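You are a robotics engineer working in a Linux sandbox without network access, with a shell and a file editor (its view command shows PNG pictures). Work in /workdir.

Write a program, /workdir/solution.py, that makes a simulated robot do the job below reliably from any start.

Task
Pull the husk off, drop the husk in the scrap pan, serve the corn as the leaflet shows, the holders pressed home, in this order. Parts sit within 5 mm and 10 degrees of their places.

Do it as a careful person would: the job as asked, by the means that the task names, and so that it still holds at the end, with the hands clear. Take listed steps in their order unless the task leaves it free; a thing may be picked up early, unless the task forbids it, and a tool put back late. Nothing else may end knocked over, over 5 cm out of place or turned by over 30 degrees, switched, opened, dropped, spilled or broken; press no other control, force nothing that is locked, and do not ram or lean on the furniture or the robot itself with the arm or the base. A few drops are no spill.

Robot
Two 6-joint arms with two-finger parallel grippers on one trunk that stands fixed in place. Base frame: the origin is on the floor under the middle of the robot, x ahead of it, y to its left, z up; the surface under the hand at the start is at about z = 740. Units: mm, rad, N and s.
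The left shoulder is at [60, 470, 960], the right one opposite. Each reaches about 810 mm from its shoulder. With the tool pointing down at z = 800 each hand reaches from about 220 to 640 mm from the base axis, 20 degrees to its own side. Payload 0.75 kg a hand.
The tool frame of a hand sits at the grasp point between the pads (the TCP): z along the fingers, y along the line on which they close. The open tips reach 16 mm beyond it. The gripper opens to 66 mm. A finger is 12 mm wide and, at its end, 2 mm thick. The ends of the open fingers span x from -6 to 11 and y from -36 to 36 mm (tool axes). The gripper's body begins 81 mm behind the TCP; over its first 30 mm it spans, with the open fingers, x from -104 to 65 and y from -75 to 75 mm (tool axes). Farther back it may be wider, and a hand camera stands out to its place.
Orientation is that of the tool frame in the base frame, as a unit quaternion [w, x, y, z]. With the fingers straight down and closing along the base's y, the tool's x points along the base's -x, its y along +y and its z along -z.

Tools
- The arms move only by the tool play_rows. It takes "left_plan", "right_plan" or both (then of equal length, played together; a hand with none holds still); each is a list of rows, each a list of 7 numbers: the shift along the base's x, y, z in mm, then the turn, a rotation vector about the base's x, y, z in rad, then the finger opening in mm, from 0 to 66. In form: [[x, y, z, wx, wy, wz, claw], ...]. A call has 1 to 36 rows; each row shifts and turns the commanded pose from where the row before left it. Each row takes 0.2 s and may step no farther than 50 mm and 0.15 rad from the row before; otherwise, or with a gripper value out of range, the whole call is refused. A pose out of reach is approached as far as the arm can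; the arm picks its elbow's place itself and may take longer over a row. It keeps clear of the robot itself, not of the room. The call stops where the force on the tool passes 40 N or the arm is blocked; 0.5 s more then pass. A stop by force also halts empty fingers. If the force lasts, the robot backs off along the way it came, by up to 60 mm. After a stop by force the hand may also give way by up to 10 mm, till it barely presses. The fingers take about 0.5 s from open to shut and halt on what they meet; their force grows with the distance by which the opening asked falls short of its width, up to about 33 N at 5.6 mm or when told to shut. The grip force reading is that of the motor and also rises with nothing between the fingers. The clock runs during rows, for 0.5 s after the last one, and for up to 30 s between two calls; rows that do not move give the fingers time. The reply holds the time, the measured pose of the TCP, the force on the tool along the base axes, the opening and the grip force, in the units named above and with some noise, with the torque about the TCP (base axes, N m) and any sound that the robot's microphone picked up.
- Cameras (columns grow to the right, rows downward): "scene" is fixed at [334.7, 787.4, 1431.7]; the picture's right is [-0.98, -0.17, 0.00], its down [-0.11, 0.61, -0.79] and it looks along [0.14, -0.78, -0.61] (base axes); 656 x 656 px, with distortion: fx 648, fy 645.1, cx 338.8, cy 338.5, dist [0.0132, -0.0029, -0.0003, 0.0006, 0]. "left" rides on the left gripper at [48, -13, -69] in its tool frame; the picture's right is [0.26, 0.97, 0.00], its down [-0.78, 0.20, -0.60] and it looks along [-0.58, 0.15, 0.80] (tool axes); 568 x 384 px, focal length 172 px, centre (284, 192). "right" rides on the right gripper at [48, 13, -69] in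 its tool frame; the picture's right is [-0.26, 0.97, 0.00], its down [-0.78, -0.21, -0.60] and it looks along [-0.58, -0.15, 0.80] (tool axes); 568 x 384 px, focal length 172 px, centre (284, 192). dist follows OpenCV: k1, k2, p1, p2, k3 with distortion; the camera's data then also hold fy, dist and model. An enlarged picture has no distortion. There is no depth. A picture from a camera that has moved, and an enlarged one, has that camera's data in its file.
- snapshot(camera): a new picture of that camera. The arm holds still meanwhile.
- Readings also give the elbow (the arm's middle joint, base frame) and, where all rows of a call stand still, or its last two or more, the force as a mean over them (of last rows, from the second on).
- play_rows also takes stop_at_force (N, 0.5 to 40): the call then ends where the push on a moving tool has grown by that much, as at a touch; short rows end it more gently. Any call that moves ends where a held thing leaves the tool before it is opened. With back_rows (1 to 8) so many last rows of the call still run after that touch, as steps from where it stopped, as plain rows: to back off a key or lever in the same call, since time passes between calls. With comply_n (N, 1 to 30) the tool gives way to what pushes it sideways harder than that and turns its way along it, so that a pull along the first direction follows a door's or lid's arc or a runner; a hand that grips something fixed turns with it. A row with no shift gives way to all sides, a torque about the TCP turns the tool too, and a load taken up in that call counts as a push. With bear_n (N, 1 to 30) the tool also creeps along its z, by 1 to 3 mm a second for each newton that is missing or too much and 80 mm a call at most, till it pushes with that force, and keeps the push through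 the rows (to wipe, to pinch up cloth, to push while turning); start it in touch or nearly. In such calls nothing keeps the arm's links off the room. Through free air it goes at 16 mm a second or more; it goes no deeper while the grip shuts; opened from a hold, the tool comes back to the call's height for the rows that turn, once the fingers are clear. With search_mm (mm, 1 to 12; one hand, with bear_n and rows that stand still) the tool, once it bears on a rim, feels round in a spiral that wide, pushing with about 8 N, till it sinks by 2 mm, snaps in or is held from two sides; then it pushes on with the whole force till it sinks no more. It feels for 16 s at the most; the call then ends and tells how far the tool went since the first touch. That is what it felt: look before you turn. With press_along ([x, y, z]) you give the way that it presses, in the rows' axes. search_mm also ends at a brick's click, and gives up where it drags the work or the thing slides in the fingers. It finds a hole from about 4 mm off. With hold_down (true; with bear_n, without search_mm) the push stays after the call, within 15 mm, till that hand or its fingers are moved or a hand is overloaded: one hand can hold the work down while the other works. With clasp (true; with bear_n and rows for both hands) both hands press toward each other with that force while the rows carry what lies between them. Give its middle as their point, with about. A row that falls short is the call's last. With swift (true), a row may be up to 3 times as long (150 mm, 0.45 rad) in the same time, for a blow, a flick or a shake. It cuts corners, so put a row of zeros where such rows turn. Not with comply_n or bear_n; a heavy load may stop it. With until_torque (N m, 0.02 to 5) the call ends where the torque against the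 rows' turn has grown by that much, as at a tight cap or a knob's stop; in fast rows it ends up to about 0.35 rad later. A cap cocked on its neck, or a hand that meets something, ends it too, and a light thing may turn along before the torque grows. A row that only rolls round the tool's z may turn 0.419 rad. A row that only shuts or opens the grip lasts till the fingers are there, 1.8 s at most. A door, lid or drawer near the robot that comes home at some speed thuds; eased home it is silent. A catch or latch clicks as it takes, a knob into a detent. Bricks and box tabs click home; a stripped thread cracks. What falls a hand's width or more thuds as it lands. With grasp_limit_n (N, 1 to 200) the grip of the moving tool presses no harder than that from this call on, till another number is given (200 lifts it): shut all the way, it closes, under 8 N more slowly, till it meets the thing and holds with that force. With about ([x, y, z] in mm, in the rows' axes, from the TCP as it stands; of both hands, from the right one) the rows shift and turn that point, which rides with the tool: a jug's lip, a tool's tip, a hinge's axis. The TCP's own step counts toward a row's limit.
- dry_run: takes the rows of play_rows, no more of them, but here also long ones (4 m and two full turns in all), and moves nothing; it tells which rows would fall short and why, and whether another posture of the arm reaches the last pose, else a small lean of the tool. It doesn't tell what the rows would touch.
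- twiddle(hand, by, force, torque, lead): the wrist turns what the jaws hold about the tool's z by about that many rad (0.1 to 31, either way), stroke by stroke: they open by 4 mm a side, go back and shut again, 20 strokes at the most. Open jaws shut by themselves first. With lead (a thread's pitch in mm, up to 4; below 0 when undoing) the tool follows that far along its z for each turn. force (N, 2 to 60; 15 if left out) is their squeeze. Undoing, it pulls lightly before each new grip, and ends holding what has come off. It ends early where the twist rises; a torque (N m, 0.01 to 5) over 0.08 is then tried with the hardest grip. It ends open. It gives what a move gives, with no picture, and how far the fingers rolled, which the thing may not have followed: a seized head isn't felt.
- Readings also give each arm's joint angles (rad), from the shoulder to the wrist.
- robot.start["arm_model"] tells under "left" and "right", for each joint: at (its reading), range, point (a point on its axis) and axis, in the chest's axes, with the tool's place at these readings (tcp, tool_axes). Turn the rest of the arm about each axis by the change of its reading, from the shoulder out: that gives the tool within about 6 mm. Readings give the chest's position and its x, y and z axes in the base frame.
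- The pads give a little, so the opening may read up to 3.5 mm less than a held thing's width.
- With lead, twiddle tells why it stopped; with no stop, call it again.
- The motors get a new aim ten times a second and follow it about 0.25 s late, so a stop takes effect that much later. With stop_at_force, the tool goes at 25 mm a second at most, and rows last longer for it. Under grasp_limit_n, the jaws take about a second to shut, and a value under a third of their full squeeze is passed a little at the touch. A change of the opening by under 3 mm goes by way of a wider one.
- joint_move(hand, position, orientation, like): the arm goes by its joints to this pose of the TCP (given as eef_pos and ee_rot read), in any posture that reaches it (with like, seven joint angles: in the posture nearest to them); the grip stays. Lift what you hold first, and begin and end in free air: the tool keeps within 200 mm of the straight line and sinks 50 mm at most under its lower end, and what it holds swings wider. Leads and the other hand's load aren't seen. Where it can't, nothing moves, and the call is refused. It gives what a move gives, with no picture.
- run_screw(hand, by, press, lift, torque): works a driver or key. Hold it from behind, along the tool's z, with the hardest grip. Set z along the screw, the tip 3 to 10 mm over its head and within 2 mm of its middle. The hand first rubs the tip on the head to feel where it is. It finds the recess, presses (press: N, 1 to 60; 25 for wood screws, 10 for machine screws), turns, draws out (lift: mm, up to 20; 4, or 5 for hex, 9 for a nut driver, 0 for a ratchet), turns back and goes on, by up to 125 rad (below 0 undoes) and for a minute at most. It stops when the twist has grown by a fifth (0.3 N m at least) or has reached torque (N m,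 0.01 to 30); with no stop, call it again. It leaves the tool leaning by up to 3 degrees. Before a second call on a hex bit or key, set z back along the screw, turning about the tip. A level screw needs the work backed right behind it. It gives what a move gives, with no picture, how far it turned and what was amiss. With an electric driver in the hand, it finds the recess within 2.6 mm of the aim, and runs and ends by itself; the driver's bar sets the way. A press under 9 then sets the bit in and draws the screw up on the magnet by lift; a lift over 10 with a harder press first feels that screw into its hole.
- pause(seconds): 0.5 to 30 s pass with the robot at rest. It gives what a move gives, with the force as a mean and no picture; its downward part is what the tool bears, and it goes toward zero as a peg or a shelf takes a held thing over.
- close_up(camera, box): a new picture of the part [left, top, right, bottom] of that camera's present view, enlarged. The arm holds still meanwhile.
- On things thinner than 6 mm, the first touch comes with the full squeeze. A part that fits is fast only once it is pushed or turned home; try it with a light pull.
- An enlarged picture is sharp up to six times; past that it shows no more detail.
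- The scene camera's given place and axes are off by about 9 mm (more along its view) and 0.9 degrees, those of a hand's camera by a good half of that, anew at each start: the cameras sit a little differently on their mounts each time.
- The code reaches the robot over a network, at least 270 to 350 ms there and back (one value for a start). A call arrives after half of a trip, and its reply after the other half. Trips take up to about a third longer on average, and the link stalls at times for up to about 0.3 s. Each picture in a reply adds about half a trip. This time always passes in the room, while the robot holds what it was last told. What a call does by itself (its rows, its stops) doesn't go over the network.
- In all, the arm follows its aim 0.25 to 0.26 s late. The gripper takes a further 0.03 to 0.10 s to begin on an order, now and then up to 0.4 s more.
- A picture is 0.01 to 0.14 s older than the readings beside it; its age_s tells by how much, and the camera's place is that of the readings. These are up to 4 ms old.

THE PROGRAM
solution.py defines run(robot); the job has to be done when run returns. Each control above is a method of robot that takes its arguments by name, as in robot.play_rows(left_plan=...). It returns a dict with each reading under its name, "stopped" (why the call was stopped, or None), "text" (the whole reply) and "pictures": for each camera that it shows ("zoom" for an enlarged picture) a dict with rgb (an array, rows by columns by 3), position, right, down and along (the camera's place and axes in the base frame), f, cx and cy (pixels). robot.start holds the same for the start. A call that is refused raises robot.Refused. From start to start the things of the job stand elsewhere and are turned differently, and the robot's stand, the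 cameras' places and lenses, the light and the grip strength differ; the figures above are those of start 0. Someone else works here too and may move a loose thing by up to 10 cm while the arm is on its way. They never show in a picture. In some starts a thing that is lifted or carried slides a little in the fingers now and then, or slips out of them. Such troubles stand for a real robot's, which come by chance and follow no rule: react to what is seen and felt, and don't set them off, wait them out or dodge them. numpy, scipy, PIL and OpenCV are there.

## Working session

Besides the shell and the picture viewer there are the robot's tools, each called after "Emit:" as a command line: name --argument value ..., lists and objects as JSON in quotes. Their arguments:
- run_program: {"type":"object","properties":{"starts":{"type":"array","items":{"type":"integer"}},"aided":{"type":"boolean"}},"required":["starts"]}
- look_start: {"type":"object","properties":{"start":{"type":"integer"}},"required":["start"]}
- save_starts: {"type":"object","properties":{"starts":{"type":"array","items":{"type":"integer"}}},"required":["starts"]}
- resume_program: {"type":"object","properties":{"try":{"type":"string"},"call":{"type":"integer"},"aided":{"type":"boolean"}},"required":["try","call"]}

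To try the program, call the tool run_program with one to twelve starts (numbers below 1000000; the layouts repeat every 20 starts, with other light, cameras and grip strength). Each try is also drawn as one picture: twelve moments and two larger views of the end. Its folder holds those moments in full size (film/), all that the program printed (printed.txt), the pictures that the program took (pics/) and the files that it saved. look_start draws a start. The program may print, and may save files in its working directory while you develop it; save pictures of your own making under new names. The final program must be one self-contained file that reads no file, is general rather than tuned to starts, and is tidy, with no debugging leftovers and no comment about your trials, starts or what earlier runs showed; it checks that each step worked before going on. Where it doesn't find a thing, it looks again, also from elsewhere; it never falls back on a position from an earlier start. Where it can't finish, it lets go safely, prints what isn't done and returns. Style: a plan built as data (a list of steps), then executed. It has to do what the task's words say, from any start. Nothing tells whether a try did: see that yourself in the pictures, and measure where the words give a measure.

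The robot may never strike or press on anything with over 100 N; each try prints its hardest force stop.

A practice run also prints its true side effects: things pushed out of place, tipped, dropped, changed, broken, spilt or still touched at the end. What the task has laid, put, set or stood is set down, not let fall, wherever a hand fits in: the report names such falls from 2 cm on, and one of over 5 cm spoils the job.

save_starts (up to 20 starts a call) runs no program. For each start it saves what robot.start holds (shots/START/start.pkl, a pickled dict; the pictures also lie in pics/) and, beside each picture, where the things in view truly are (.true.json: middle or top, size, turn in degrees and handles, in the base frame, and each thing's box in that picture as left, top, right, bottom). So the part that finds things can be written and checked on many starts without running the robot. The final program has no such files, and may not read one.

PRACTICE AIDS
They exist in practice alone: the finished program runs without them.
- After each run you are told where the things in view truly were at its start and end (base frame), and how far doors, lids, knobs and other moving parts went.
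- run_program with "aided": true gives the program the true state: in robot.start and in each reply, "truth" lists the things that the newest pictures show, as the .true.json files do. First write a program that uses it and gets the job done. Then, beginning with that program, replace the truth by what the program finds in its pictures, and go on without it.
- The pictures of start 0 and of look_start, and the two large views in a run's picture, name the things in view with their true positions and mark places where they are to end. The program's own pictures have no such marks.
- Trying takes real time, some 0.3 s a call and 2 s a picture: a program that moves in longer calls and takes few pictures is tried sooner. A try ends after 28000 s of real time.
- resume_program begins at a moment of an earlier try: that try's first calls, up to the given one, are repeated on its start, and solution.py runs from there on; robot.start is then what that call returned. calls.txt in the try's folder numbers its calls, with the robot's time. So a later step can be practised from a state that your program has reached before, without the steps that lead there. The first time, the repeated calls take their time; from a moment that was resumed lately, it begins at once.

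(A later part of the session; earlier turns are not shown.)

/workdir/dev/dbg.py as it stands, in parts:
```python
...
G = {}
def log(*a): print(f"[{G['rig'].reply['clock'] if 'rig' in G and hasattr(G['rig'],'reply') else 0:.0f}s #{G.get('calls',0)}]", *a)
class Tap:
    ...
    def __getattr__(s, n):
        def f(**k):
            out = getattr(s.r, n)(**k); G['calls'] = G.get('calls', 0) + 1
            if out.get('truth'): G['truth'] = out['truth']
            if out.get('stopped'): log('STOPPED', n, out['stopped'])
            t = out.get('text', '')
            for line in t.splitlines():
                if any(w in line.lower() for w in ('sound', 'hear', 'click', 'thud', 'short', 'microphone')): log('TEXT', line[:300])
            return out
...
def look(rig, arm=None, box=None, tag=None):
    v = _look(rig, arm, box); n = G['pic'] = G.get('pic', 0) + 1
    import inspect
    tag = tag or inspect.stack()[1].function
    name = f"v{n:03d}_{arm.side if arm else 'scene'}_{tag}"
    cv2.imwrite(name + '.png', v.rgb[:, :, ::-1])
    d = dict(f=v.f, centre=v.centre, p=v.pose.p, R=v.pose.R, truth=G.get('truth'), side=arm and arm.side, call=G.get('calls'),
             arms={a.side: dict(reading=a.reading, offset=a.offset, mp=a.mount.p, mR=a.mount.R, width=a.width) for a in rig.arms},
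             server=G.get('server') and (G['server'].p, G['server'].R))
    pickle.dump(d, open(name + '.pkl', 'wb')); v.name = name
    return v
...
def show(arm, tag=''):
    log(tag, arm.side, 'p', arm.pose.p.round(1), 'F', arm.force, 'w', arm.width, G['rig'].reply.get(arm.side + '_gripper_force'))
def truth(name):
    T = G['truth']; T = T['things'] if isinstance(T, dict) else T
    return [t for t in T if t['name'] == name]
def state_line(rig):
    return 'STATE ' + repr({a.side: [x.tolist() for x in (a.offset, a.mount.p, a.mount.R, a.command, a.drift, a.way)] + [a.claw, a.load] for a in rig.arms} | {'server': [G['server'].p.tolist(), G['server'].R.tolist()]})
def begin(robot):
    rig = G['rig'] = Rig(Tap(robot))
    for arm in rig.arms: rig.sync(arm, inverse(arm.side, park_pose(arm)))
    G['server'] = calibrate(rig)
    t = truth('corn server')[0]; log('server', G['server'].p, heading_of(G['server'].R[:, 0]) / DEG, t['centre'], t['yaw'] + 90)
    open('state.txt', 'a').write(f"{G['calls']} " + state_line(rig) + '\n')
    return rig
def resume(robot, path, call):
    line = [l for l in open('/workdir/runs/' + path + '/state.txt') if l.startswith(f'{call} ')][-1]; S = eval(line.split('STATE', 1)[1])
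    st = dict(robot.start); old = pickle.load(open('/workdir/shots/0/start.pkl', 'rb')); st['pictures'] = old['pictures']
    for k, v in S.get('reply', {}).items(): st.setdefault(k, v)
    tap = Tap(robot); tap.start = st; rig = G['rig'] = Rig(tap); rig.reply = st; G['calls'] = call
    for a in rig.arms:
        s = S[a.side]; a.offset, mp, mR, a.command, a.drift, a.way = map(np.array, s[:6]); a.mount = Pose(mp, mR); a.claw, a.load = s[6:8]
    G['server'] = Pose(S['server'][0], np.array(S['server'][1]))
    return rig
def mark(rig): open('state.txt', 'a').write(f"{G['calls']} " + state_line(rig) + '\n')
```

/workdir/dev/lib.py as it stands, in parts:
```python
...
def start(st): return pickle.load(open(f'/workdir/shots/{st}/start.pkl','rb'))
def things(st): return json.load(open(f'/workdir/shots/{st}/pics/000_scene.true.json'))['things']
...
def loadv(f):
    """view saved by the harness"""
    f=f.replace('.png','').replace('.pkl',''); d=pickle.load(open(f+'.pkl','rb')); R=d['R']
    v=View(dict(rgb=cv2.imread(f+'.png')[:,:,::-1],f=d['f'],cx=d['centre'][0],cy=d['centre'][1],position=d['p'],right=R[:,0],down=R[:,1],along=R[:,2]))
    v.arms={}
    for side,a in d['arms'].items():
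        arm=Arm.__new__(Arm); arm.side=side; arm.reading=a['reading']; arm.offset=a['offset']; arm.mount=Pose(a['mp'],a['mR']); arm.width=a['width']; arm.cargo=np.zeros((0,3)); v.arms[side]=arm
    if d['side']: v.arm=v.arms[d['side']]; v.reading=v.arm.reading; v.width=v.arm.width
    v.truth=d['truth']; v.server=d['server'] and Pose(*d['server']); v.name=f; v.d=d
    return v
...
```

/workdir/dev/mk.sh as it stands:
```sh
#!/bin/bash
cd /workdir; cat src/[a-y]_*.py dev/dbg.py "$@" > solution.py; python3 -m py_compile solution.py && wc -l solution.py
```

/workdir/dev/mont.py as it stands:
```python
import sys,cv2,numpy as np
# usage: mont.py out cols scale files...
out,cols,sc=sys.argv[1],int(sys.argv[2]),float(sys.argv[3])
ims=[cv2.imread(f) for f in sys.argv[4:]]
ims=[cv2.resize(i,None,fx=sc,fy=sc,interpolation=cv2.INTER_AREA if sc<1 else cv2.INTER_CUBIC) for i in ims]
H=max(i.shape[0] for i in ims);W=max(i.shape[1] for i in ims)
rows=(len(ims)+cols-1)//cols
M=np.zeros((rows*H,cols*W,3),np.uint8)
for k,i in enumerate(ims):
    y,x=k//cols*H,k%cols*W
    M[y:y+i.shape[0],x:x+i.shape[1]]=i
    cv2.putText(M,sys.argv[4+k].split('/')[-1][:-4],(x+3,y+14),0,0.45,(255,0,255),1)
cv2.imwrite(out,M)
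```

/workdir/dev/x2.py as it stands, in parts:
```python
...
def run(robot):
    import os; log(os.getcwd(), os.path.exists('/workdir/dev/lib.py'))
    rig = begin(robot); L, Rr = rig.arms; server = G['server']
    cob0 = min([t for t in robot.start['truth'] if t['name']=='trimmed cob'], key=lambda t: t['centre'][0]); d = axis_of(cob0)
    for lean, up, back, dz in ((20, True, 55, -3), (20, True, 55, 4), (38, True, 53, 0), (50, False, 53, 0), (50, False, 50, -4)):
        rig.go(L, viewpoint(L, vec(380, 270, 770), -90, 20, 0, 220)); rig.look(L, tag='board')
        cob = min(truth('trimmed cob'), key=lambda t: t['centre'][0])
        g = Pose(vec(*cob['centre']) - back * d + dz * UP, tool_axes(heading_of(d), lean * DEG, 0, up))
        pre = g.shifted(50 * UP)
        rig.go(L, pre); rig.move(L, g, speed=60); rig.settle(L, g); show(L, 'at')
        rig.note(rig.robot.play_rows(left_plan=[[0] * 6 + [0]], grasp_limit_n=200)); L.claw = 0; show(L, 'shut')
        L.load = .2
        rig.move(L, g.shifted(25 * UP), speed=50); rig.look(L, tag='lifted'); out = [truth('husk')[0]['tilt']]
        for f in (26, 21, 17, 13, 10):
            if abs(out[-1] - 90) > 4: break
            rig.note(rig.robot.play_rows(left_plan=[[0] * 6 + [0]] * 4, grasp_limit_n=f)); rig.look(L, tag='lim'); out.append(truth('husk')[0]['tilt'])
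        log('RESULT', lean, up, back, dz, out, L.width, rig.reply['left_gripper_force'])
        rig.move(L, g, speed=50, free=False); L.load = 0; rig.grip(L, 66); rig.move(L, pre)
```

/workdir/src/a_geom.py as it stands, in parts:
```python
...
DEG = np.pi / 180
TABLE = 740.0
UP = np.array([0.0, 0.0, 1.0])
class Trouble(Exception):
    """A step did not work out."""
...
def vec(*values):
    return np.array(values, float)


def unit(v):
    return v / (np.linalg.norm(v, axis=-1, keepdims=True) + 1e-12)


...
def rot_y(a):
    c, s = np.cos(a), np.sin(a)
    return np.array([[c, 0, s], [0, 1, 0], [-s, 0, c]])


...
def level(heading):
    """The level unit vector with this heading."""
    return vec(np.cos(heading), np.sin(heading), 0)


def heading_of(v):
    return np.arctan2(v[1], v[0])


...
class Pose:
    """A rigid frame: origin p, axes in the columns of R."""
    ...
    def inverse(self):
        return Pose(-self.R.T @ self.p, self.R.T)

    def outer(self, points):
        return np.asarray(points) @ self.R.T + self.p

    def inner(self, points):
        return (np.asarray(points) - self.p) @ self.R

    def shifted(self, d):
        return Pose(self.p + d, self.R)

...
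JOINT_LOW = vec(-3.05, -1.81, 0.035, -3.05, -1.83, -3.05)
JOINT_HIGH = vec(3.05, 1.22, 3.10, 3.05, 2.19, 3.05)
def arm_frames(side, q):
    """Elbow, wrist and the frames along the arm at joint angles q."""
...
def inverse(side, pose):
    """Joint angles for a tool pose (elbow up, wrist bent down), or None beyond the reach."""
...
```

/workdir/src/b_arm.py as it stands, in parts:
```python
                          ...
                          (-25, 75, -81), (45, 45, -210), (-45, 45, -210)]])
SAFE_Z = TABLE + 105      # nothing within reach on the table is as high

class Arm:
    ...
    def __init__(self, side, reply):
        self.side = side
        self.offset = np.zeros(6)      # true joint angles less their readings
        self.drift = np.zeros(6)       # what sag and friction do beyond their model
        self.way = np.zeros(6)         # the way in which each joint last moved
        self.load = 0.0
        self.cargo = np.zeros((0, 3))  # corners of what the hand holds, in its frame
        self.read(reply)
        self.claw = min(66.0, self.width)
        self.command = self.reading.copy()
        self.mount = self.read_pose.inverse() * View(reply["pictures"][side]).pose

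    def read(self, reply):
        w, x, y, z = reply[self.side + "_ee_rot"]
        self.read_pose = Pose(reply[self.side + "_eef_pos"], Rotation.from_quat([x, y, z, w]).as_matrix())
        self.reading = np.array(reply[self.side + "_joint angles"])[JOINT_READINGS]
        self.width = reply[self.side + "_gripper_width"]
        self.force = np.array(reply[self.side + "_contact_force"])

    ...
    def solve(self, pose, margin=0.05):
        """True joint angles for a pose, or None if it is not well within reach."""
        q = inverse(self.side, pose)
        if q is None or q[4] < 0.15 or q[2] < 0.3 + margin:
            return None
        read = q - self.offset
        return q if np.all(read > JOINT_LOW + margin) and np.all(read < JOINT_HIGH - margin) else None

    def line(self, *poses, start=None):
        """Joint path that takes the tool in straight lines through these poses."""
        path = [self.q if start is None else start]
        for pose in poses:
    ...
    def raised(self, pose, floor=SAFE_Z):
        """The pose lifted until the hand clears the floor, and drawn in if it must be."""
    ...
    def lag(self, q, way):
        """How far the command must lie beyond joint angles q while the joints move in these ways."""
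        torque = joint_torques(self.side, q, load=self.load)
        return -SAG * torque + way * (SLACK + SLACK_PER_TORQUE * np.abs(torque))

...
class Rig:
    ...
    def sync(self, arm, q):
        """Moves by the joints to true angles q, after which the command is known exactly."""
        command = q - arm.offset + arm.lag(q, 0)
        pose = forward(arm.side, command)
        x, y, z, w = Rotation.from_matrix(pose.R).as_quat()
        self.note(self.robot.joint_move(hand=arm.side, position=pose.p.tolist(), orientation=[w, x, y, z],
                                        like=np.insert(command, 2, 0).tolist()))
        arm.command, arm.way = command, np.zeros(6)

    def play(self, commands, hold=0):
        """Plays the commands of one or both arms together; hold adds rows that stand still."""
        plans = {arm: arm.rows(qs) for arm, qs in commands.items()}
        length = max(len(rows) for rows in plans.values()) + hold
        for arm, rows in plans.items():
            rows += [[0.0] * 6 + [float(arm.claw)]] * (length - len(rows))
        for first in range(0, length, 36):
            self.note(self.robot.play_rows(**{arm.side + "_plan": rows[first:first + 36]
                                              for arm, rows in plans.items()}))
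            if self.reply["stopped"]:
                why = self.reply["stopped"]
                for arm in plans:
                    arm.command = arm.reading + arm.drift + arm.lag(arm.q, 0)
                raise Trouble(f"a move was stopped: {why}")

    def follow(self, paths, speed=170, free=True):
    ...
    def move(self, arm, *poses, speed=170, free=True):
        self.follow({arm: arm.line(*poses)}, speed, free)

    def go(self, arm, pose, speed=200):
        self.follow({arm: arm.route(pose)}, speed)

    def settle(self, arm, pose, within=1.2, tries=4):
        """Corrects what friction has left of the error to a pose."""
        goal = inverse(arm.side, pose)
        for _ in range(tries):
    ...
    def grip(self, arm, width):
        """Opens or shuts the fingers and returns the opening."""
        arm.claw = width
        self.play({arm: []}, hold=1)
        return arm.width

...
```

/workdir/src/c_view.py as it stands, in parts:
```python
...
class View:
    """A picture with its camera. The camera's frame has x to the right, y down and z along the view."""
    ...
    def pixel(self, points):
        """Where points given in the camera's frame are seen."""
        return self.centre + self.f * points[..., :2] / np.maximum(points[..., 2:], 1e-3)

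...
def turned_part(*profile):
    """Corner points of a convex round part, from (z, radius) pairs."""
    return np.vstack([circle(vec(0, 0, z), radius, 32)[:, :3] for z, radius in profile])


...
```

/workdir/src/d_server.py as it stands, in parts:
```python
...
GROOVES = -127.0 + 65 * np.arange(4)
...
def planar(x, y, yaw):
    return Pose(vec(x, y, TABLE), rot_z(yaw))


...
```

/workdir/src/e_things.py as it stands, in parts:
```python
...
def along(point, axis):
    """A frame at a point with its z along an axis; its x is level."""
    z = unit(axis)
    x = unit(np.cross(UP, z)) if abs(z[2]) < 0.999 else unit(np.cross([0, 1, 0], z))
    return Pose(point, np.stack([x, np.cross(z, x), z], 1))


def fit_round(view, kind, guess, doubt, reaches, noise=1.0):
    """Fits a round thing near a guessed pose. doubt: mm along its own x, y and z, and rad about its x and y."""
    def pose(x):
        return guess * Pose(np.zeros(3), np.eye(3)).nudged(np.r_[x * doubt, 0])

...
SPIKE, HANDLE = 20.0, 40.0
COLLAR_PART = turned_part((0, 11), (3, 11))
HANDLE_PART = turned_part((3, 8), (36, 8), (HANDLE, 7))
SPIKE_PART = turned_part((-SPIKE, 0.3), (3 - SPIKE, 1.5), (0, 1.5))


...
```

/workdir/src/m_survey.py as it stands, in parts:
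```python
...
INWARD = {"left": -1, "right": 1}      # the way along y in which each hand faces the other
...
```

```bash
cd /workdir; python3 - <<'EOF'
import re
p='src/b_arm.py'; s=open(p).read()
s=s.replace('''        self.cargo = np.zeros((0, 3))  # corners of what the hand holds, in its frame
''','''        self.cargo = np.zeros((0, 3))  # corners of what the hand holds, in its frame
        self.held = None               # the pose of what it holds, in its frame
        self.astray = True             # the robot's command is not known exactly
''')
s=s.replace('''        read = q - self.offset
        return q if np.all(read > JOINT_LOW + margin) and np.all(read < JOINT_HIGH - margin) else None
''','''        read = q - self.offset
        x, _, z = arm_frames(self.side, read)[3]
        if z < np.interp(x, *WRIST_OVER_TRUNK):
            return None
        return q if np.all(read > JOINT_LOW + margin) and np.all(read < JOINT_HIGH - margin) else None
''')
s=s.replace('''SAFE_Z = TABLE''','''WRIST_OVER_TRUNK = ([150, 204, 205], [900, 866, 0])      # at these x, the robot keeps its wrists above these z
SAFE_Z = TABLE''')
s=s.replace('''        arm.command, arm.way = command, np.zeros(6)
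''','''        arm.command, arm.way, arm.astray = command, np.zeros(6), False
''')
s=s.replace('''            if self.reply["stopped"]:
                why = self.reply["stopped"]
                for arm in plans:
                    arm.command = arm.reading + arm.drift + arm.lag(arm.q, 0)
                raise Trouble(f"a move was stopped: {why}")
''','''            if self.reply["stopped"] or "out of reach" in self.reply["text"]:
                for arm in plans:
                    arm.command, arm.astray = arm.reading + arm.drift + arm.lag(arm.q, 0), True
                raise Trouble(f"a move was cut short: {self.reply['stopped'] or 'out of reach'}")
''')
s=s.replace('''    def go(self, arm, pose, speed=200):
''','''    def go(self, arm, pose, speed=200):
        """Takes a hand to a pose by way of free air."""
        if arm.astray:
            self.move(arm, arm.raised(arm.pose), speed=100, free=False)
            self.sync(arm, arm.q)
''')
s=s.rstrip('\n')+'''

    def look_closely(self, arm, points):
        """An enlarged picture of the place round these points."""
        pixels = arm.lens.pixel((arm.pose * arm.mount).inner(points))
        size = vec(arm.lens.breadth, arm.lens.height)
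        half = size / 2 * np.clip((np.ptp(pixels, axis=0) / size).max(), 0.2, 1)
        middle = np.clip((pixels.min(0) + pixels.max(0)) / 2, half, size - half)
        return self.look(arm, np.r_[middle - half, middle + half])
'''
s=s.replace('''        self.mount = self.read_pose.inverse() * View(reply["pictures"][side]).pose
''','''        self.lens = View(reply["pictures"][side])
        self.mount = self.read_pose.inverse() * self.lens.pose
''')
open(p,'w').write(s)
p='src/e_things.py'; s=open(p).read()
s=s.replace('''COLLAR_PART = turned_part((0, 11), (3, 11))
HANDLE_PART = turned_part((3, 8), (36, 8), (HANDLE, 7))
SPIKE_PART = turned_part((-SPIKE, 0.3), (3 - SPIKE, 1.5), (0, 1.5))
''','''COLLAR_PART = turned_part((0, 10.6), (0.8, 11), (3, 11), (5, 8.3))
HANDLE_PART = turned_part((5, 8.1), (8, 8.4), (34, 8.4), (39, 7), (HANDLE, 6))
''')
open(p,'w').write(s)
EOF
cat > src/g_grips.py <<'EOF'


# ---------------------------------------------------------------- grips

PAD_X = 2.7       # the middle of the fingertips along the tool's x


def in_hand(angle, at, depth):
    """The pose in the tool's frame of a round thing that is gripped at its own z = at, so deep beyond the TCP.

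    Its -z makes this angle (degrees) with the fingers, toward the camera's side."""
    R = rot_y(angle * DEG + np.pi)
    return Pose(vec(PAD_X, 0, depth) - at * R[:, 2], R)


def aim(held, point, axis, wrist):
    """The tool pose that has a held thing at a point and along an axis, with the wrist off to this side of it."""
    def frame(z, side):
        x = unit(side - (side @ z) * z)
        return np.stack([x, np.cross(z, x), z], 1)

    R = frame(unit(axis), wrist) @ frame(held.R[:, 2], -UP).T
    return Pose(point - R @ held.p, R)
EOF
cat > dev/x6.py <<'EOF'
def axis_of(t):
    d = level(t['yaw'] * DEG); return d if d[1] > 0 else -d
def holder_box(P): return P.outer([[x, y, z] for x in (-20, 20) for y in (-20, 20) for z in (-8, 48)])
def see_holder(rig, arm, guess, doubt, tag):
    v = rig.look_closely(arm, holder_box(guess)); f = fit_round(v, holder_features, guess, doubt, (5, 3, 1.5, .8))
    log(tag, v.name, 'share %.2f' % f.share, f.x * doubt * [1, 1, 1, 57, 57]); return f.pose
def run(robot):
    rig = begin(robot); L, Rr = rig.arms; server = G['server']; T0 = robot.start['truth']
    ts = [t for t in T0 if t['name'] == 'corn server'][0]; M = server * planar(*ts['centre'][:2], (ts['yaw'] + 90) * DEG).inverse()
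    yaw = heading_of(server.R[:, 0]); Y = server.R[:, 1]
    cob = sorted([t for t in T0 if t['name'] == 'trimmed cob'], key=lambda t: t['centre'][0])[1]; d = axis_of(cob)
    held = in_hand(65, 0, 7); g = aim(held, M.outer(cob['centre']), d, UP)
    rig.go(L, g.shifted(60 * UP)); rig.look(L, tag='cobnear'); rig.move(L, g, speed=60); rig.settle(L, g); rig.grip(L, 0); show(L, 'shut'); L.load = .2
    p = aim(held, server.outer([GROOVES[0], 0, 30.5]), Y, UP)
    rig.move(L, g.shifted(50 * UP), p.shifted(50 * UP), p.shifted(15 * UP)); rig.settle(L, p.shifted(15 * UP)); rig.look(L, tag='cobheld')
    rig.move(L, p.shifted(-1 * UP), speed=30, free=False); L.load = 0; rig.grip(L, 56); rig.move(L, p.shifted(80 * UP)); rig.look(L, tag='cobplaced')
    hs = sorted([t for t in T0 if t['name'] == 'corn holder'], key=lambda t: -t['centre'][1]); byaw = (hs[0]['yaw'] + 90) * DEG
    hs = sorted(hs, key=lambda t: -np.dot(t['centre'], level(byaw + np.pi / 2)) + .2 * np.dot(t['centre'], level(byaw)))
    near, far = (along(M.outer(t['centre']) - 10 * UP, UP) for t in hs[:2])
    # from above
    held = in_hand(-37, 36, 8); side = level(byaw - 90 * DEG); Rr.claw = 34
    pre = aim(held, far.p, UP, side).shifted(35 * UP); rig.go(Rr, pre); rig.look(Rr, tag='toppre')
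    far = see_holder(rig, Rr, far, vec(5, 5, 1, .005, .005), 'top'); g = aim(held, far.p, UP, side)
    rig.move(Rr, g, speed=60); rig.settle(Rr, g); rig.look(Rr, tag='topat'); rig.grip(Rr, 0); show(Rr, 'shut'); Rr.held = Rr.pose.inverse() * far
    rig.move(Rr, g.shifted(35 * UP), speed=50, free=False); see_holder(rig, Rr, Rr.pose * Rr.held, vec(1, 1, 2, .05, .05), 'topheld')
    axis = vec(0, -np.sin(16 * DEG), np.cos(16 * DEG)); X = vec(370, 120, 860)
    give = aim(held, X, axis, vec(0, -1, 0)); theld = in_hand(70, 14, 6); L.claw = 34
    back = unit(np.cross(axis, [1, 0, 0])); pre = aim(theld, X, axis, back).shifted(35 * back)
    rig.go(L, pre.shifted(20 * back)); rig.go(Rr, give); rig.move(L, pre); rig.look(L, tag='takepre')
    h = see_holder(rig, L, Rr.pose * Rr.held, vec(5, 5, 5, .06, .06), 'take1')
    g = aim(theld, h.p, h.R[:, 2], back); rig.move(L, g.shifted(16 * back), speed=50); rig.settle(L, g.shifted(16 * back))
    h = see_holder(rig, L, h, vec(2, 2, 2, .04, .04), 'take2')
    g = aim(theld, h.p, h.R[:, 2], back); rig.move(L, g, speed=40); rig.settle(L, g); rig.look(L, tag='takeat'); rig.look(Rr, tag='takeat'); rig.look(None, (200, 300, 500, 600), tag='hand')
    rig.grip(L, 0); show(L, 'shut'); rig.grip(Rr, 30); rig.move(Rr, Rr.pose.shifted(-50 * Rr.pose.R[:, 2]), speed=80); show(L, 'taken')
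    h = see_holder(rig, L, L.pose * theld, vec(2, 2, 2, .06, .06), 'taken'); L.held = L.pose.inverse() * h
    # from the side
    held = in_hand(68, 22, 6); side = -level(-45 * DEG); Rr.claw = 34
    pre = aim(held, near.p, UP, side).shifted(30 * side + 10 * UP); rig.go(Rr, pre); rig.look(Rr, tag='sidepre')
    near = see_holder(rig, Rr, near, vec(5, 5, 2, .01, .01), 'side'); g = aim(held, near.p, UP, side)
    rig.move(Rr, g, speed=50); rig.settle(Rr, g); rig.grip(Rr, 0); show(Rr, 'shut'); Rr.held = Rr.pose.inverse() * near
    rig.move(Rr, g.shifted(35 * UP), speed=50, free=False)
    for arm in rig.arms:
        out = -INWARD[arm.side] * Y; hole = server.outer([GROOVES[0], 0, 30.5]) + 75 * out
        for gap, up in ((45, 35), (30, 15), (27, 0)):
            P = aim(arm.held, hole + gap * out + up * UP, out, UP)
            (rig.go if up == 35 else rig.move)(arm, P); rig.settle(arm, P); rig.look(arm, tag='end')
            rig.look_closely(arm, np.vstack([holder_box(arm.pose * arm.held), along(hole, out).outer(turned_part((0, 24)))]))
            arm.held = arm.pose.inverse() * see_holder(rig, arm, arm.pose * arm.held, vec(2, 2, 2, .06, .06), 'inhand')
    log([t['centre'] for t in truth('trimmed cob')][:1], M.inverse().outer((Rr.pose * Rr.held).outer([0, 0, 10])), [t for t in truth('corn holder') if t['centre'][1] > -165][:1])
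    mark(rig)
EOF
python3 - <<'EOF'
p='/workdir/dev/dbg.py'; s=open(p).read()
s=s.replace("+ [a.claw, a.load] for","+ [a.claw, a.load, a.held and [a.held.p.tolist(), a.held.R.tolist()]] for")
s=s.replace("a.claw, a.load = s[6:8]\n","a.claw, a.load = s[6:8]; a.astray = False\n        a.held = Pose(s[8][0], np.array(s[8][1])) if len(s) > 8 and s[8] else None\n")
s=s.replace("""if any(w in line.lower() for w in ('sound', 'hear', 'click', 'thud', 'short', 'microphone')): log('TEXT', line[:300])""","""if any(w in line.lower() for w in ('heard', 'short')): log('TEXT', line[:200])""")
s=s.replace("tag = tag or inspect.stack()[1].function","tag = tag or [f.function for f in inspect.stack()[1:4] if f.function != 'look_closely'][0]")
s=s.replace("width=a.width)","width=a.width, held=a.held and (a.held.p, a.held.R))")
open(p,'w').write(s)
p='/workdir/dev/lib.py'; s=open(p).read()
s=s.replace("arm.cargo=np.zeros((0,3));","arm.cargo=np.zeros((0,3)); arm.held=a.get('held') and Pose(*a['held']);")
open(p,'w').write(s)
EOF
dev/mk.sh dev/x6.py
cd dev; python3 - <<'EOF'
from lib import *
for st in range(20):
    T=things(st); s=[t for t in T if t['name']=='corn server'][0]; S=planar(*s['centre'][:2],(s['yaw']+90)*DEG)
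    hs=np.array([S.inner(t['centre']) for t in T if t['name']=='corn holder']); pan=[t for t in T if 'pan' in t['name']][0]
    P=planar(*pan['top'][:2],pan['yaw']*DEG); c=S.inner(P.outer([[x,y,0] for x in(-137.5,137.5) for y in(-62.5,62.5)]))
    print(st,s['centre'][:2],s['yaw']+90,'block gap',(-75-21-hs[:,1].max()).round(),'pan gap',(-75-c[:,1].max()).round(), 'near x',min(t['centre'][0] for t in T if t['name']=='corn holder'), 'byaw',[t['yaw']+90 for t in T if t['name']=='corn holder'][0])
EOF
```

```text
976 solution.py
0 [456.0, -31.0] 3.0 block gap 50.0 pan gap 49.0 near x 354.0 byaw -4.0
1 [455.0, 10.0] -4.0 block gap 105.0 pan gap 72.0 near x 334.0 byaw -3.0
2 [433.0, 5.0] 2.0 block gap 79.0 pan gap 80.0 near x 340.0 byaw 1.0
3 [455.0, 18.0] -10.0 block gap 117.0 pan gap 69.0 near x 354.0 byaw -4.0
4 [441.0, -19.0] 8.0 block gap 54.0 pan gap 63.0 near x 341.0 byaw 0.0
5 [441.0, 15.0] 9.0 block gap 74.0 pan gap 66.0 near x 338.0 byaw 4.0
6 [438.0, 8.0] 5.0 block gap 87.0 pan gap 87.0 near x 341.0 byaw -9.0
7 [451.0, 12.0] 15.0 block gap 69.0 pan gap 78.0 near x 334.0 byaw -4.0
8 [440.0, 9.0] -9.0 block gap 97.0 pan gap 61.0 near x 326.0 byaw -13.0
9 [460.0, -1.0] -5.0 block gap 93.0 pan gap 50.0 near x 341.0 byaw 0.0
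10 [439.0, 8.0] 7.0 block gap 85.0 pan gap 69.0 near x 338.0 byaw -3.0
11 [448.0, -32.0] 2.0 block gap 55.0 pan gap 46.0 near x 341.0 byaw 3.0
12 [455.0, 15.0] 4.0 block gap 86.0 pan gap 69.0 near x 348.0 byaw -5.0
13 [447.0, -18.0] -2.0 block gap 59.0 pan gap 44.0 near x 337.0 byaw 0.0
14 [448.0, -14.0] -1.0 block gap 72.0 pan gap 55.0 near x 338.0 byaw -3.0
15 [462.0, -30.0] -4.0 block gap 64.0 pan gap 38.0 near x 341.0 byaw 0.0
16 [445.0, 13.0] -1.0 block gap 101.0 pan gap 85.0 near x 342.0 byaw 2.0
17 [449.0, -27.0] 3.0 block gap 56.0 pan gap 45.0 near x 341.0 byaw 0.0
18 [454.0, -13.0] -3.0 block gap 63.0 pan gap 40.0 near x 337.0 byaw -1.0
19 [442.0, -17.0] -6.0 block gap 77.0 pan gap 44.0 near x 343.0 byaw -1.0
```

Emit:
run_program --starts '[1,2,6,8]' --aided true

```text
start 1: the program ran to its end; ended at 190 s after 109 calls; force stops 0; side effects: cob holder0 is still touched; cob holder4 is still touched; picture: runs/012_start1/film.png
truly, at the start (base frame, mm): husk middle [336.0, 329.0, 778.0], turned -96.0 degrees; scrap pan inside top [527.0, -286.0, 744.0], turned 80.0 degrees; corn server middle [455.0, 10.0, 749.0], turned -94.0 degrees; trimmed cob middle [330.0, 262.0, 778.0], turned 86.0 degrees; trimmed cob middle [408.0, 265.0, 774.0], turned -100.0 degrees; trimmed cob middle [484.0, 258.0, 774.0], turned -100.0 degrees; trimmed cob middle [561.0, 252.0, 774.0], turned -100.0 degrees; butter crock middle [354.0, -389.0, 770.0], turned -93.0 degrees; corn holder middle [341.0, -185.0, 786.0], turned -93.0 degrees; corn holder middle [339.0, -231.0, 786.0], turned -93.0 degrees; corn holder middle [336.0, -277.0, 786.0], turned -93.0 degrees; corn holder middle [334.0, -323.0, 786.0], turned -93.0 degrees; corn holder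 middle [389.0, -187.0, 786.0], turned -93.0 degrees; corn holder middle [387.0, -233.0, 786.0], turned -93.0 degrees; corn holder middle [384.0, -279.0, 786.0], turned -93.0 degrees; corn holder middle [382.0, -325.0, 786.0], turned -93.0 degrees
truly, at the end (base frame, mm): husk middle [336.0, 329.0, 778.0], turned -95.0 degrees; scrap pan inside top [527.0, -286.0, 744.0], turned 80.0 degrees; corn server middle [455.0, 10.0, 749.0], turned -94.0 degrees; trimmed cob middle [330.0, 262.0, 778.0], turned 85.0 degrees; trimmed cob middle [331.0, 19.0, 771.0], turned -3.0 degrees; trimmed cob middle [484.0, 258.0, 774.0], turned -87.0 degrees; trimmed cob middle [561.0, 252.0, 774.0], turned -87.0 degrees; butter crock middle [354.0, -389.0, 770.0], turned -93.0 degrees; corn holder middle [321.0, -93.0, 768.0], turned 176.0 degrees; corn holder middle [337.0, 127.0, 770.0], turned -15.0 degrees; corn holder middle [387.0, -233.0, 786.0], turned -93.0 degrees; corn holder middle [384.0, -279.0, 786.0], turned -93.0 degrees; corn holder middle [382.0, -325.0, 786.0], turned -93.0 degrees; holder board middle [360.0, -291.0, 758.0], turned -93.0 degrees; cob board middle [449.0, 299.0, 748.0], turned -95.0 degrees; scrap pan middle [527.0, -286.0, 765.0], turned -100.0 degrees
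[73s #28] calibration [0.36 0.38 0.44 0.33 0.4  0.37 0.55 0.48] [np.float64(0.84), np.float64(0.75), np.float64(0.64), np.float64(0.8), np.float64(0.81), np.float64(0.75), np.float64(0.67), np.float64(0.73)]
[73s #28] server [451.39   9.39 740.  ] -3.418701105171308 [455.0, 10.0, 749.0] -4.0
[82s #32] shut left p [402.  269.3 778.8] F [-0.7 -0.2  1.4] w 44.4 33.3
[99s #44] top v017_right_see_holder share 0.67 [-2.21 -1.54  2.1   0.4   0.46]
[104s #47] shut right p [ 384.3 -197.1  817.6] F [0.7 0.  3.5] w 14.9 32.8
[106s #49] topheld v019_right_see_holder share 0.91 [-0.59  3.1  -9.23  2.62 -2.87]
[118s #54] take1 v021_left_see_holder share 0.78 [-1.54  2.31 -2.85  2.71 -0.84]
[126s #60] take2 v022_left_see_holder share 0.75 [ 1.07 -0.96  0.4  -4.15 -0.05]
[131s #65] shut left p [369.3 123.2 879.2] F [-3.8  2.4  0.8] w 14.6 33.1
[135s #67] taken left p [370.  122.9 879.7] F [-1.9  1.7  0.5] w 14.6 33.4
[135s #68] taken v026_left_see_holder share 0.66 [-1.47 -0.16 -0.41 -0.06  1.74]
[141s #71] side v028_right_see_holder share 0.48 [-0.38 -1.23 -0.46 -0.76 -0.32]
[147s #74] shut right p [ 335.2 -185.2  801.8] F [0.7 4.  0.1] w 14.4 32.7
[158s #80] inhand v031_left_see_holder share 0.67 [ 0.3  -0.36 -0.17  0.37 -0.78]
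[161s #84] inhand v034_left_see_holder share 0.74 [-0.29  0.07  0.    0.03  0.03]
[164s #88] inhand v037_left_see_holder share 0.77 [-0.14  0.15 -0.05 -0.18  0.19]
[172s #93] inhand v040_right_see_holder share 0.88 [-3.06  3.27  0.97  0.78  0.4 ]
[180s #101] inhand v043_right_see_holder share 0.89 [-0.09  0.14  0.   -0.09  0.05]
[188s #109] inhand v046_right_see_holder share 0.89 [-0.01  0.01  0.    0.03 -0.18]
[188s #109] [[330.0, 262.0, 778.0]] [320.17 -92.83 770.74] [{'name': 'corn holder', 'centre': [321.0, -93.0, 768.0], 'size': [22.0, 22.0, 60.0], 'yaw': 176.0, 'tilt': 90, 'foot_top_z': [752.0, 783.0]}]

start 2: the program ran to its end; ended at 194 s after 107 calls; force stops 0; side effects: cob holder0 is still touched; cob holder4 is still touched; picture: runs/012_start2/film.png
truly, at the start (base frame, mm): husk middle [330.0, 315.0, 778.0], turned -91.0 degrees; scrap pan inside top [524.0, -285.0, 744.0], turned 92.0 degrees; corn server middle [433.0, 5.0, 749.0], turned -88.0 degrees; trimmed cob middle [330.0, 248.0, 778.0], turned 91.0 degrees; trimmed cob middle [407.0, 257.0, 774.0], turned -95.0 degrees; trimmed cob middle [484.0, 257.0, 774.0], turned -95.0 degrees; trimmed cob middle [561.0, 257.0, 774.0], turned -96.0 degrees; butter crock middle [368.0, -376.0, 770.0], turned -89.0 degrees; corn holder middle [340.0, -173.0, 786.0], turned -89.0 degrees; corn holder middle [341.0, -219.0, 786.0], turned -89.0 degrees; corn holder middle [341.0, -265.0, 786.0], turned -89.0 degrees; corn holder middle [342.0, -311.0, 786.0], turned -89.0 degrees; corn holder middle [388.0, -172.0, 786.0], turned -89.0 degrees; corn holder middle [389.0, -218.0, 786.0], turned -89.0 degrees; corn holder middle [389.0, -264.0, 786.0], turned -89.0 degrees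; corn holder middle [390.0, -310.0, 786.0], turned -89.0 degrees
truly, at the end (base frame, mm): husk middle [330.0, 315.0, 778.0], turned -90.0 degrees; scrap pan inside top [524.0, -285.0, 744.0], turned 92.0 degrees; corn server middle [433.0, 5.0, 749.0], turned -88.0 degrees; trimmed cob middle [330.0, 248.0, 778.0], turned 90.0 degrees; trimmed cob middle [307.0, 1.0, 771.0], turned -177.0 degrees; trimmed cob middle [484.0, 257.0, 774.0], turned -84.0 degrees; trimmed cob middle [561.0, 257.0, 774.0], turned -84.0 degrees; butter crock middle [368.0, -376.0, 770.0], turned -89.0 degrees; corn holder middle [311.0, -110.0, 768.0], turned -178.0 degrees; corn holder middle [341.0, -219.0, 786.0], turned -89.0 degrees; corn holder middle [341.0, -265.0, 786.0], turned -89.0 degrees; corn holder middle [342.0, -311.0, 786.0], turned -89.0 degrees; corn holder middle [303.0, 109.0, 771.0], turned -137.0 degrees; corn holder middle [389.0, -218.0, 786.0], turned -89.0 degrees; corn holder middle [389.0, -264.0, 786.0], turned -89.0 degrees; corn holder middle [390.0, -310.0, 786.0], turned -89.0 degrees
[75s #28] calibration [0.4  0.39 0.49 0.43 0.39 0.38 0.52 0.4 ] [np.float64(0.81), np.float64(0.76), np.float64(0.75), np.float64(0.83), np.float64(0.8), np.float64(0.77), np.float64(0.78), np.float64(0.81)]
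[75s #28] server [432.62  13.46 740.  ] 3.2341045117267098 [433.0, 5.0, 749.0] 2.0
[86s #34] shut left p [399.8 269.6 779.2] F [ 2.3 -0.6 -0.2] w 44.5 32.8
[106s #47] top v017_right_see_holder share 0.76 [-1.02 -1.81  2.64  0.61  0.5 ]
[112s #51] shut right p [ 390.1 -173.3  819.2] F [ 0.5 -0.1  4.1] w 15.0 33.4
[115s #53] topheld v019_right_see_holder share 0.97 [ -1.31   2.32 -11.77  -0.52  -2.3 ]
[127s #58] take1 v021_left_see_holder share 0.78 [-1.21 -0.29 -2.61 -1.49 -1.21]
[130s #60] take2 v022_left_see_holder share 0.58 [-0.35  1.52 -0.01  1.86  0.07]
[135s #65] shut left p [372.  119.5 876.2] F [-3.3  2.9  1.1] w 14.6 33.4
[138s #67] taken left p [372.  119.5 876.2] F [-3.6  2.4  0.6] w 14.6 33.1
[138s #68] taken v026_left_see_holder share 0.56 [ 5.99 -0.11  1.57 -0.82  0.34]
[145s #71] side v028_right_see_holder share 0.26 [ 1.21 -2.86 -0.2  -2.42  1.87]
[151s #74] shut right p [ 341.2 -166.9  802.1] F [1.5 4.2 0.4] w 14.5 32.8
[163s #81] inhand v031_left_see_holder share 0.92 [-7.6  -0.1  -0.7   1.02 -1.5 ]
[172s #89] inhand v034_left_see_holder share 0.85 [ 0.21  0.06 -0.07  0.07  0.01]
[175s #93] inhand v037_left_see_holder share 0.81 [-0.57 -0.04 -0.    0.31 -1.12]
[185s #99] inhand v040_right_see_holder share 0.92 [-3.97  3.07  0.23  2.45 -1.23]
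[189s #103] inhand v043_right_see_holder share 0.92 [-0.04  0.06 -0.01 -0.06 -0.02]
[192s #107] inhand v046_right_see_holder share 0.91 [-0.15  0.22  0.01  0.02 -0.04]
[192s #107] [[330.0, 248.0, 778.0]] [ 310.49 -111.5   770.34] [{'name': 'corn holder', 'centre': [311.0, -110.0, 768.0], 'size': [22.0, 22.0, 60.0], 'yaw': -178.0, 'tilt': 90, 'foot_top_z': [752.0, 783.0]}]

start 6: the program ran to its end; ended at 192 s after 110 calls; force stops 0; side effects: cob holder0 is still touched; cob holder4 is still touched; picture: runs/012_start6/film.png
truly, at the start (base frame, mm): husk middle [330.0, 315.0, 778.0], turned -91.0 degrees; scrap pan inside top [530.0, -290.0, 744.0], turned 90.0 degrees; corn server middle [438.0, 8.0, 749.0], turned -85.0 degrees; trimmed cob middle [330.0, 248.0, 778.0], turned 90.0 degrees; trimmed cob middle [407.0, 257.0, 774.0], turned -96.0 degrees; trimmed cob middle [484.0, 257.0, 774.0], turned -96.0 degrees; trimmed cob middle [561.0, 256.0, 774.0], turned -96.0 degrees; butter crock middle [355.0, -386.0, 770.0], turned -99.0 degrees; corn holder middle [363.0, -182.0, 786.0], turned -99.0 degrees; corn holder middle [356.0, -228.0, 786.0], turned -99.0 degrees; corn holder middle [348.0, -273.0, 786.0], turned -99.0 degrees; corn holder middle [341.0, -319.0, 786.0], turned -99.0 degrees; corn holder middle [410.0, -190.0, 786.0], turned -99.0 degrees; corn holder middle [403.0, -235.0, 786.0], turned -99.0 degrees; corn holder middle [396.0, -281.0, 786.0], turned -99.0 degrees; corn holder middle [389.0, -326.0, 786.0], turned -99.0 degrees
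truly, at the end (base frame, mm): husk middle [330.0, 315.0, 778.0], turned -90.0 degrees; scrap pan inside top [530.0, -290.0, 744.0], turned 90.0 degrees; corn server middle [438.0, 8.0, 749.0], turned -85.0 degrees; trimmed cob middle [330.0, 248.0, 778.0], turned 90.0 degrees; trimmed cob middle [314.0, -7.0, 771.0], turned 5.0 degrees; trimmed cob middle [484.0, 257.0, 774.0], turned -88.0 degrees; trimmed cob middle [561.0, 256.0, 774.0], turned -88.0 degrees; corn holder middle [320.0, -117.0, 769.0], turned -174.0 degrees; corn holder middle [303.0, 105.0, 768.0], turned 120.0 degrees; corn holder middle [403.0, -235.0, 786.0], turned -99.0 degrees; corn holder middle [396.0, -281.0, 786.0], turned -99.0 degrees; corn holder middle [389.0, -326.0, 786.0], turned -99.0 degrees; holder board middle [370.0, -290.0, 758.0], turned -99.0 degrees; cob board middle [445.0, 295.0, 748.0], turned -90.0 degrees; scrap pan middle [530.0, -290.0, 765.0], turned -90.0 degrees
[73s #28] calibration [0.37 0.31 0.49 0.38 0.46 0.89 0.5  0.56] [np.float64(0.73), np.float64(0.67), np.float64(0.67), np.float64(0.73), np.float64(0.67), np.float64(0.57), np.float64(0.64), np.float64(0.65)]
[73s #28] server [436.17   9.19 740.  ] 5.4776370914195525 [438.0, 8.0, 749.0] 5.0
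[87s #36] shut left p [402.2 265.3 776.8] F [0.6 0.9 3.9] w 45.0 24.1
[103s #46] top v017_right_see_holder share 0.79 [0.93 2.48 1.06 0.62 0.5 ]
[108s #49] shut right p [ 408.6 -193.8  816.5] F [ 0.  -0.9  3.4] w 15.1 24.2
[110s #51] topheld v019_right_see_holder share 0.89 [-0.3   0.55 -1.03  0.65 -0.21]
[122s #56] take1 v021_left_see_holder share 0.67 [-0.17 -2.64 -1.2  -1.11  0.38]
[130s #62] take2 v022_left_see_holder share 0.56 [ 0.11  1.22 -0.05  0.   -0.05]
[135s #67] shut left p [373.2 120.9 878.1] F [-3.6  4.3  1.4] w 15.1 24.0
[138s #69] taken left p [373.1 120.4 878.4] F [-3.1  1.9  0.4] w 15.1 24.2
[138s #70] taken v026_left_see_holder share 0.64 [3.13 0.5  0.53 0.55 0.82]
[145s #73] side v028_right_see_holder share 0.34 [ 2.5  -0.7   1.77  0.43 -2.23]
[150s #76] shut right p [ 361.2 -179.4  803.6] F [-1.1 -3.1  1.8] w 12.6 24.2
[163s #84] inhand v031_left_see_holder share 0.90 [-3.89 -0.3  -0.26 -0.45  0.37]
[166s #88] inhand v034_left_see_holder share 0.88 [-0.73 -0.13 -0.05  0.03  0.26]
[170s #92] inhand v037_left_see_holder share 0.85 [-0.12  0.   -0.01 -0.08  0.31]
[177s #97] inhand v040_right_see_holder share 0.95 [-4.04  4.89  1.01 -1.5  -0.29]
[186s #105] inhand v043_right_see_holder share 0.94 [-0.18  0.25 -0.01 -0.04  0.11]
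[190s #110] inhand v046_right_see_holder share 0.93 [-0.05 -0.04 -0.   -0.02 -0.01]
[190s #110] [[330.0, 248.0, 778.0]] [ 321.81 -113.84  770.62] [{'name': 'corn holder', 'centre': [320.0, -117.0, 769.0], 'size': [22.0, 22.0, 60.0], 'yaw': -174.0, 'tilt': 89, 'foot_top_z': [754.0, 785.0]}]

start 8: the program ran to its end; ended at 177 s after 106 calls; force stops 0; side effects: cob holder0 is still touched; cob holder4 is still touched; picture: runs/012_start8/film.png
truly, at the start (base frame, mm): husk middle [336.0, 336.0, 778.0], turned -96.0 degrees; scrap pan inside top [530.0, -290.0, 744.0], turned 90.0 degrees; corn server middle [440.0, 9.0, 749.0], turned -99.0 degrees; trimmed cob middle [329.0, 269.0, 778.0], turned 85.0 degrees; trimmed cob middle [407.0, 271.0, 774.0], turned -101.0 degrees; trimmed cob middle [484.0, 264.0, 774.0], turned -101.0 degrees; trimmed cob middle [560.0, 257.0, 774.0], turned -101.0 degrees; butter crock middle [334.0, -376.0, 770.0], turned -103.0 degrees; corn holder middle [358.0, -173.0, 786.0], turned -103.0 degrees; corn holder middle [347.0, -218.0, 786.0], turned -103.0 degrees; corn holder middle [337.0, -263.0, 786.0], turned -103.0 degrees; corn holder middle [326.0, -308.0, 786.0], turned -103.0 degrees; corn holder middle [405.0, -185.0, 786.0], turned -103.0 degrees; corn holder middle [394.0, -229.0, 786.0], turned -103.0 degrees; corn holder middle [383.0, -274.0, 786.0], turned -103.0 degrees; corn holder middle [373.0, -319.0, 786.0], turned -103.0 degrees
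truly, at the end (base frame, mm): husk middle [336.0, 336.0, 778.0], turned -95.0 degrees; scrap pan inside top [530.0, -290.0, 744.0], turned 90.0 degrees; corn server middle [440.0, 9.0, 749.0], turned -99.0 degrees; trimmed cob middle [329.0, 269.0, 778.0], turned 85.0 degrees; trimmed cob middle [317.0, 27.0, 771.0], turned -9.0 degrees; trimmed cob middle [484.0, 264.0, 774.0], turned -90.0 degrees; trimmed cob middle [560.0, 257.0, 774.0], turned -90.0 degrees; corn holder middle [298.0, -84.0, 769.0], turned 171.0 degrees; corn holder middle [347.0, -218.0, 786.0], turned -103.0 degrees; corn holder middle [337.0, -263.0, 786.0], turned -103.0 degrees; corn holder middle [332.0, 136.0, 769.0], turned -13.0 degrees; corn holder middle [394.0, -229.0, 786.0], turned -103.0 degrees; corn holder middle [383.0, -274.0, 786.0], turned -103.0 degrees; corn holder middle [373.0, -319.0, 786.0], turned -103.0 degrees; holder board middle [357.0, -281.0, 758.0], turned -103.0 degrees; cob board middle [448.0, 305.0, 748.0], turned -95.0 degrees
[71s #28] calibration [0.39 0.37 0.55 0.36 0.54 0.55 0.6  0.61] [np.float64(0.85), np.float64(0.76), np.float64(0.64), np.float64(0.79), np.float64(0.72), np.float64(0.57), np.float64(0.5), np.float64(0.62)]
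[71s #28] server [441.2    7.92 740.  ] -8.672233226611128 [440.0, 9.0, 749.0] -9.0
[79s #32] shut left p [407.8 275.2 778.6] F [ 1.4 -0.8  4.4] w 44.7 22.2
[97s #44] top v017_right_see_holder share 0.71 [-1.75  0.6   0.82  0.18  0.16]
[102s #48] shut right p [ 404.2 -190.7  820.1] F [-1.1  0.1 -0.5] w 15.1 21.8
[104s #50] topheld v019_right_see_holder share 0.90 [-0.51  1.51 -0.06  2.14 -0.09]
[116s #55] take1 v021_left_see_holder share 0.71 [ 0.65  0.19 -1.44  0.36  0.43]
[118s #57] take2 v022_left_see_holder share 0.55 [ 0.94  0.94  0.85  0.63 -0.04]
[125s #64] shut left p [370.5 119.8 876.8] F [ 1.9 -2.8  0.8] w 15.1 22.1
[128s #66] taken left p [370.8 120.7 877.1] F [ 2.2 -2.3 -0.4] w 15.0 22.0
[128s #67] taken v026_left_see_holder share 0.96 [-0.29  0.65 -0.44  0.15  0.8 ]
[134s #70] side v028_right_see_holder share 0.39 [ 1.64 -2.52  0.57 -1.05  0.03]
[143s #76] shut right p [ 358.1 -173.2  802.6] F [-1.3 -4.7  2.8] w 13.4 21.9
[152s #81] inhand v031_left_see_holder share 0.99 [-0.01 -0.2   0.01  0.04 -0.9 ]
[155s #85] inhand v034_left_see_holder share 0.99 [-0.1   0.04 -0.06  0.33  0.23]
[158s #89] inhand v037_left_see_holder share 0.96 [-0.15  0.02 -0.    0.11 -0.15]
[165s #94] inhand v040_right_see_holder share 0.90 [-4.66  4.67  0.53 -0.23  0.51]
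[168s #98] inhand v043_right_see_holder share 0.90 [ 0.07 -0.   -0.03 -0.01 -0.18]
[176s #106] inhand v046_right_see_holder share 0.91 [-0.23  0.37 -0.01  0.26 -0.02]
[176s #106] [[329.0, 269.0, 778.0]] [297.52 -82.31 770.25] [{'name': 'corn holder', 'centre': [298.0, -84.0, 770.0], 'size': [22.0, 22.0, 60.0], 'yaw': 171.0, 'tilt': 90, 'foot_top_z': [754.0, 785.0]}]
```

```bash
cd /workdir; ls runs/012_start6/*.png | tr '\n' ' ' | sed 's#runs/012_start6/##g'; python3 dev/mont.py dev/m1.png 3 0.9 runs/012_start6/v{017,019,022,025,026,028,036,045,046}*.png
```

```text
film.png v001_left_first_sight.png v002_left_find_mount.png v003_left_calibrate.png v004_left_calibrate.png v005_left_calibrate.png v006_left_calibrate.png v007_right_first_sight.png v008_right_find_mount.png v009_right_calibrate.png v010_right_calibrate.png v011_right_calibrate.png v012_right_calibrate.png v013_left_cobnear.png v014_left_cobheld.png v015_left_cobplaced.png v016_right_toppre.png v017_right_see_holder.png v018_right_topat.png v019_right_see_holder.png v020_left_takepre.png v021_left_see_holder.png v022_left_see_holder.png v023_left_takeat.png v024_right_takeat.png v025_scene_hand.png v026_left_see_holder.png v027_right_sidepre.png v028_right_see_holder.png v029_left_end.png v030_left_run.png v031_left_see_holder.png v032_left_end.png v033_left_run.png v034_left_see_holder.png v035_left_end.png v036_left_run.png v037_left_see_holder.png v038_right_end.png v039_right_run.png v040_right_see_holder.png v041_right_end.png v042_right_run.png v043_right_see_holder.png v044_right_end.png v045_right_run.png v046_right_see_holder.png 
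```

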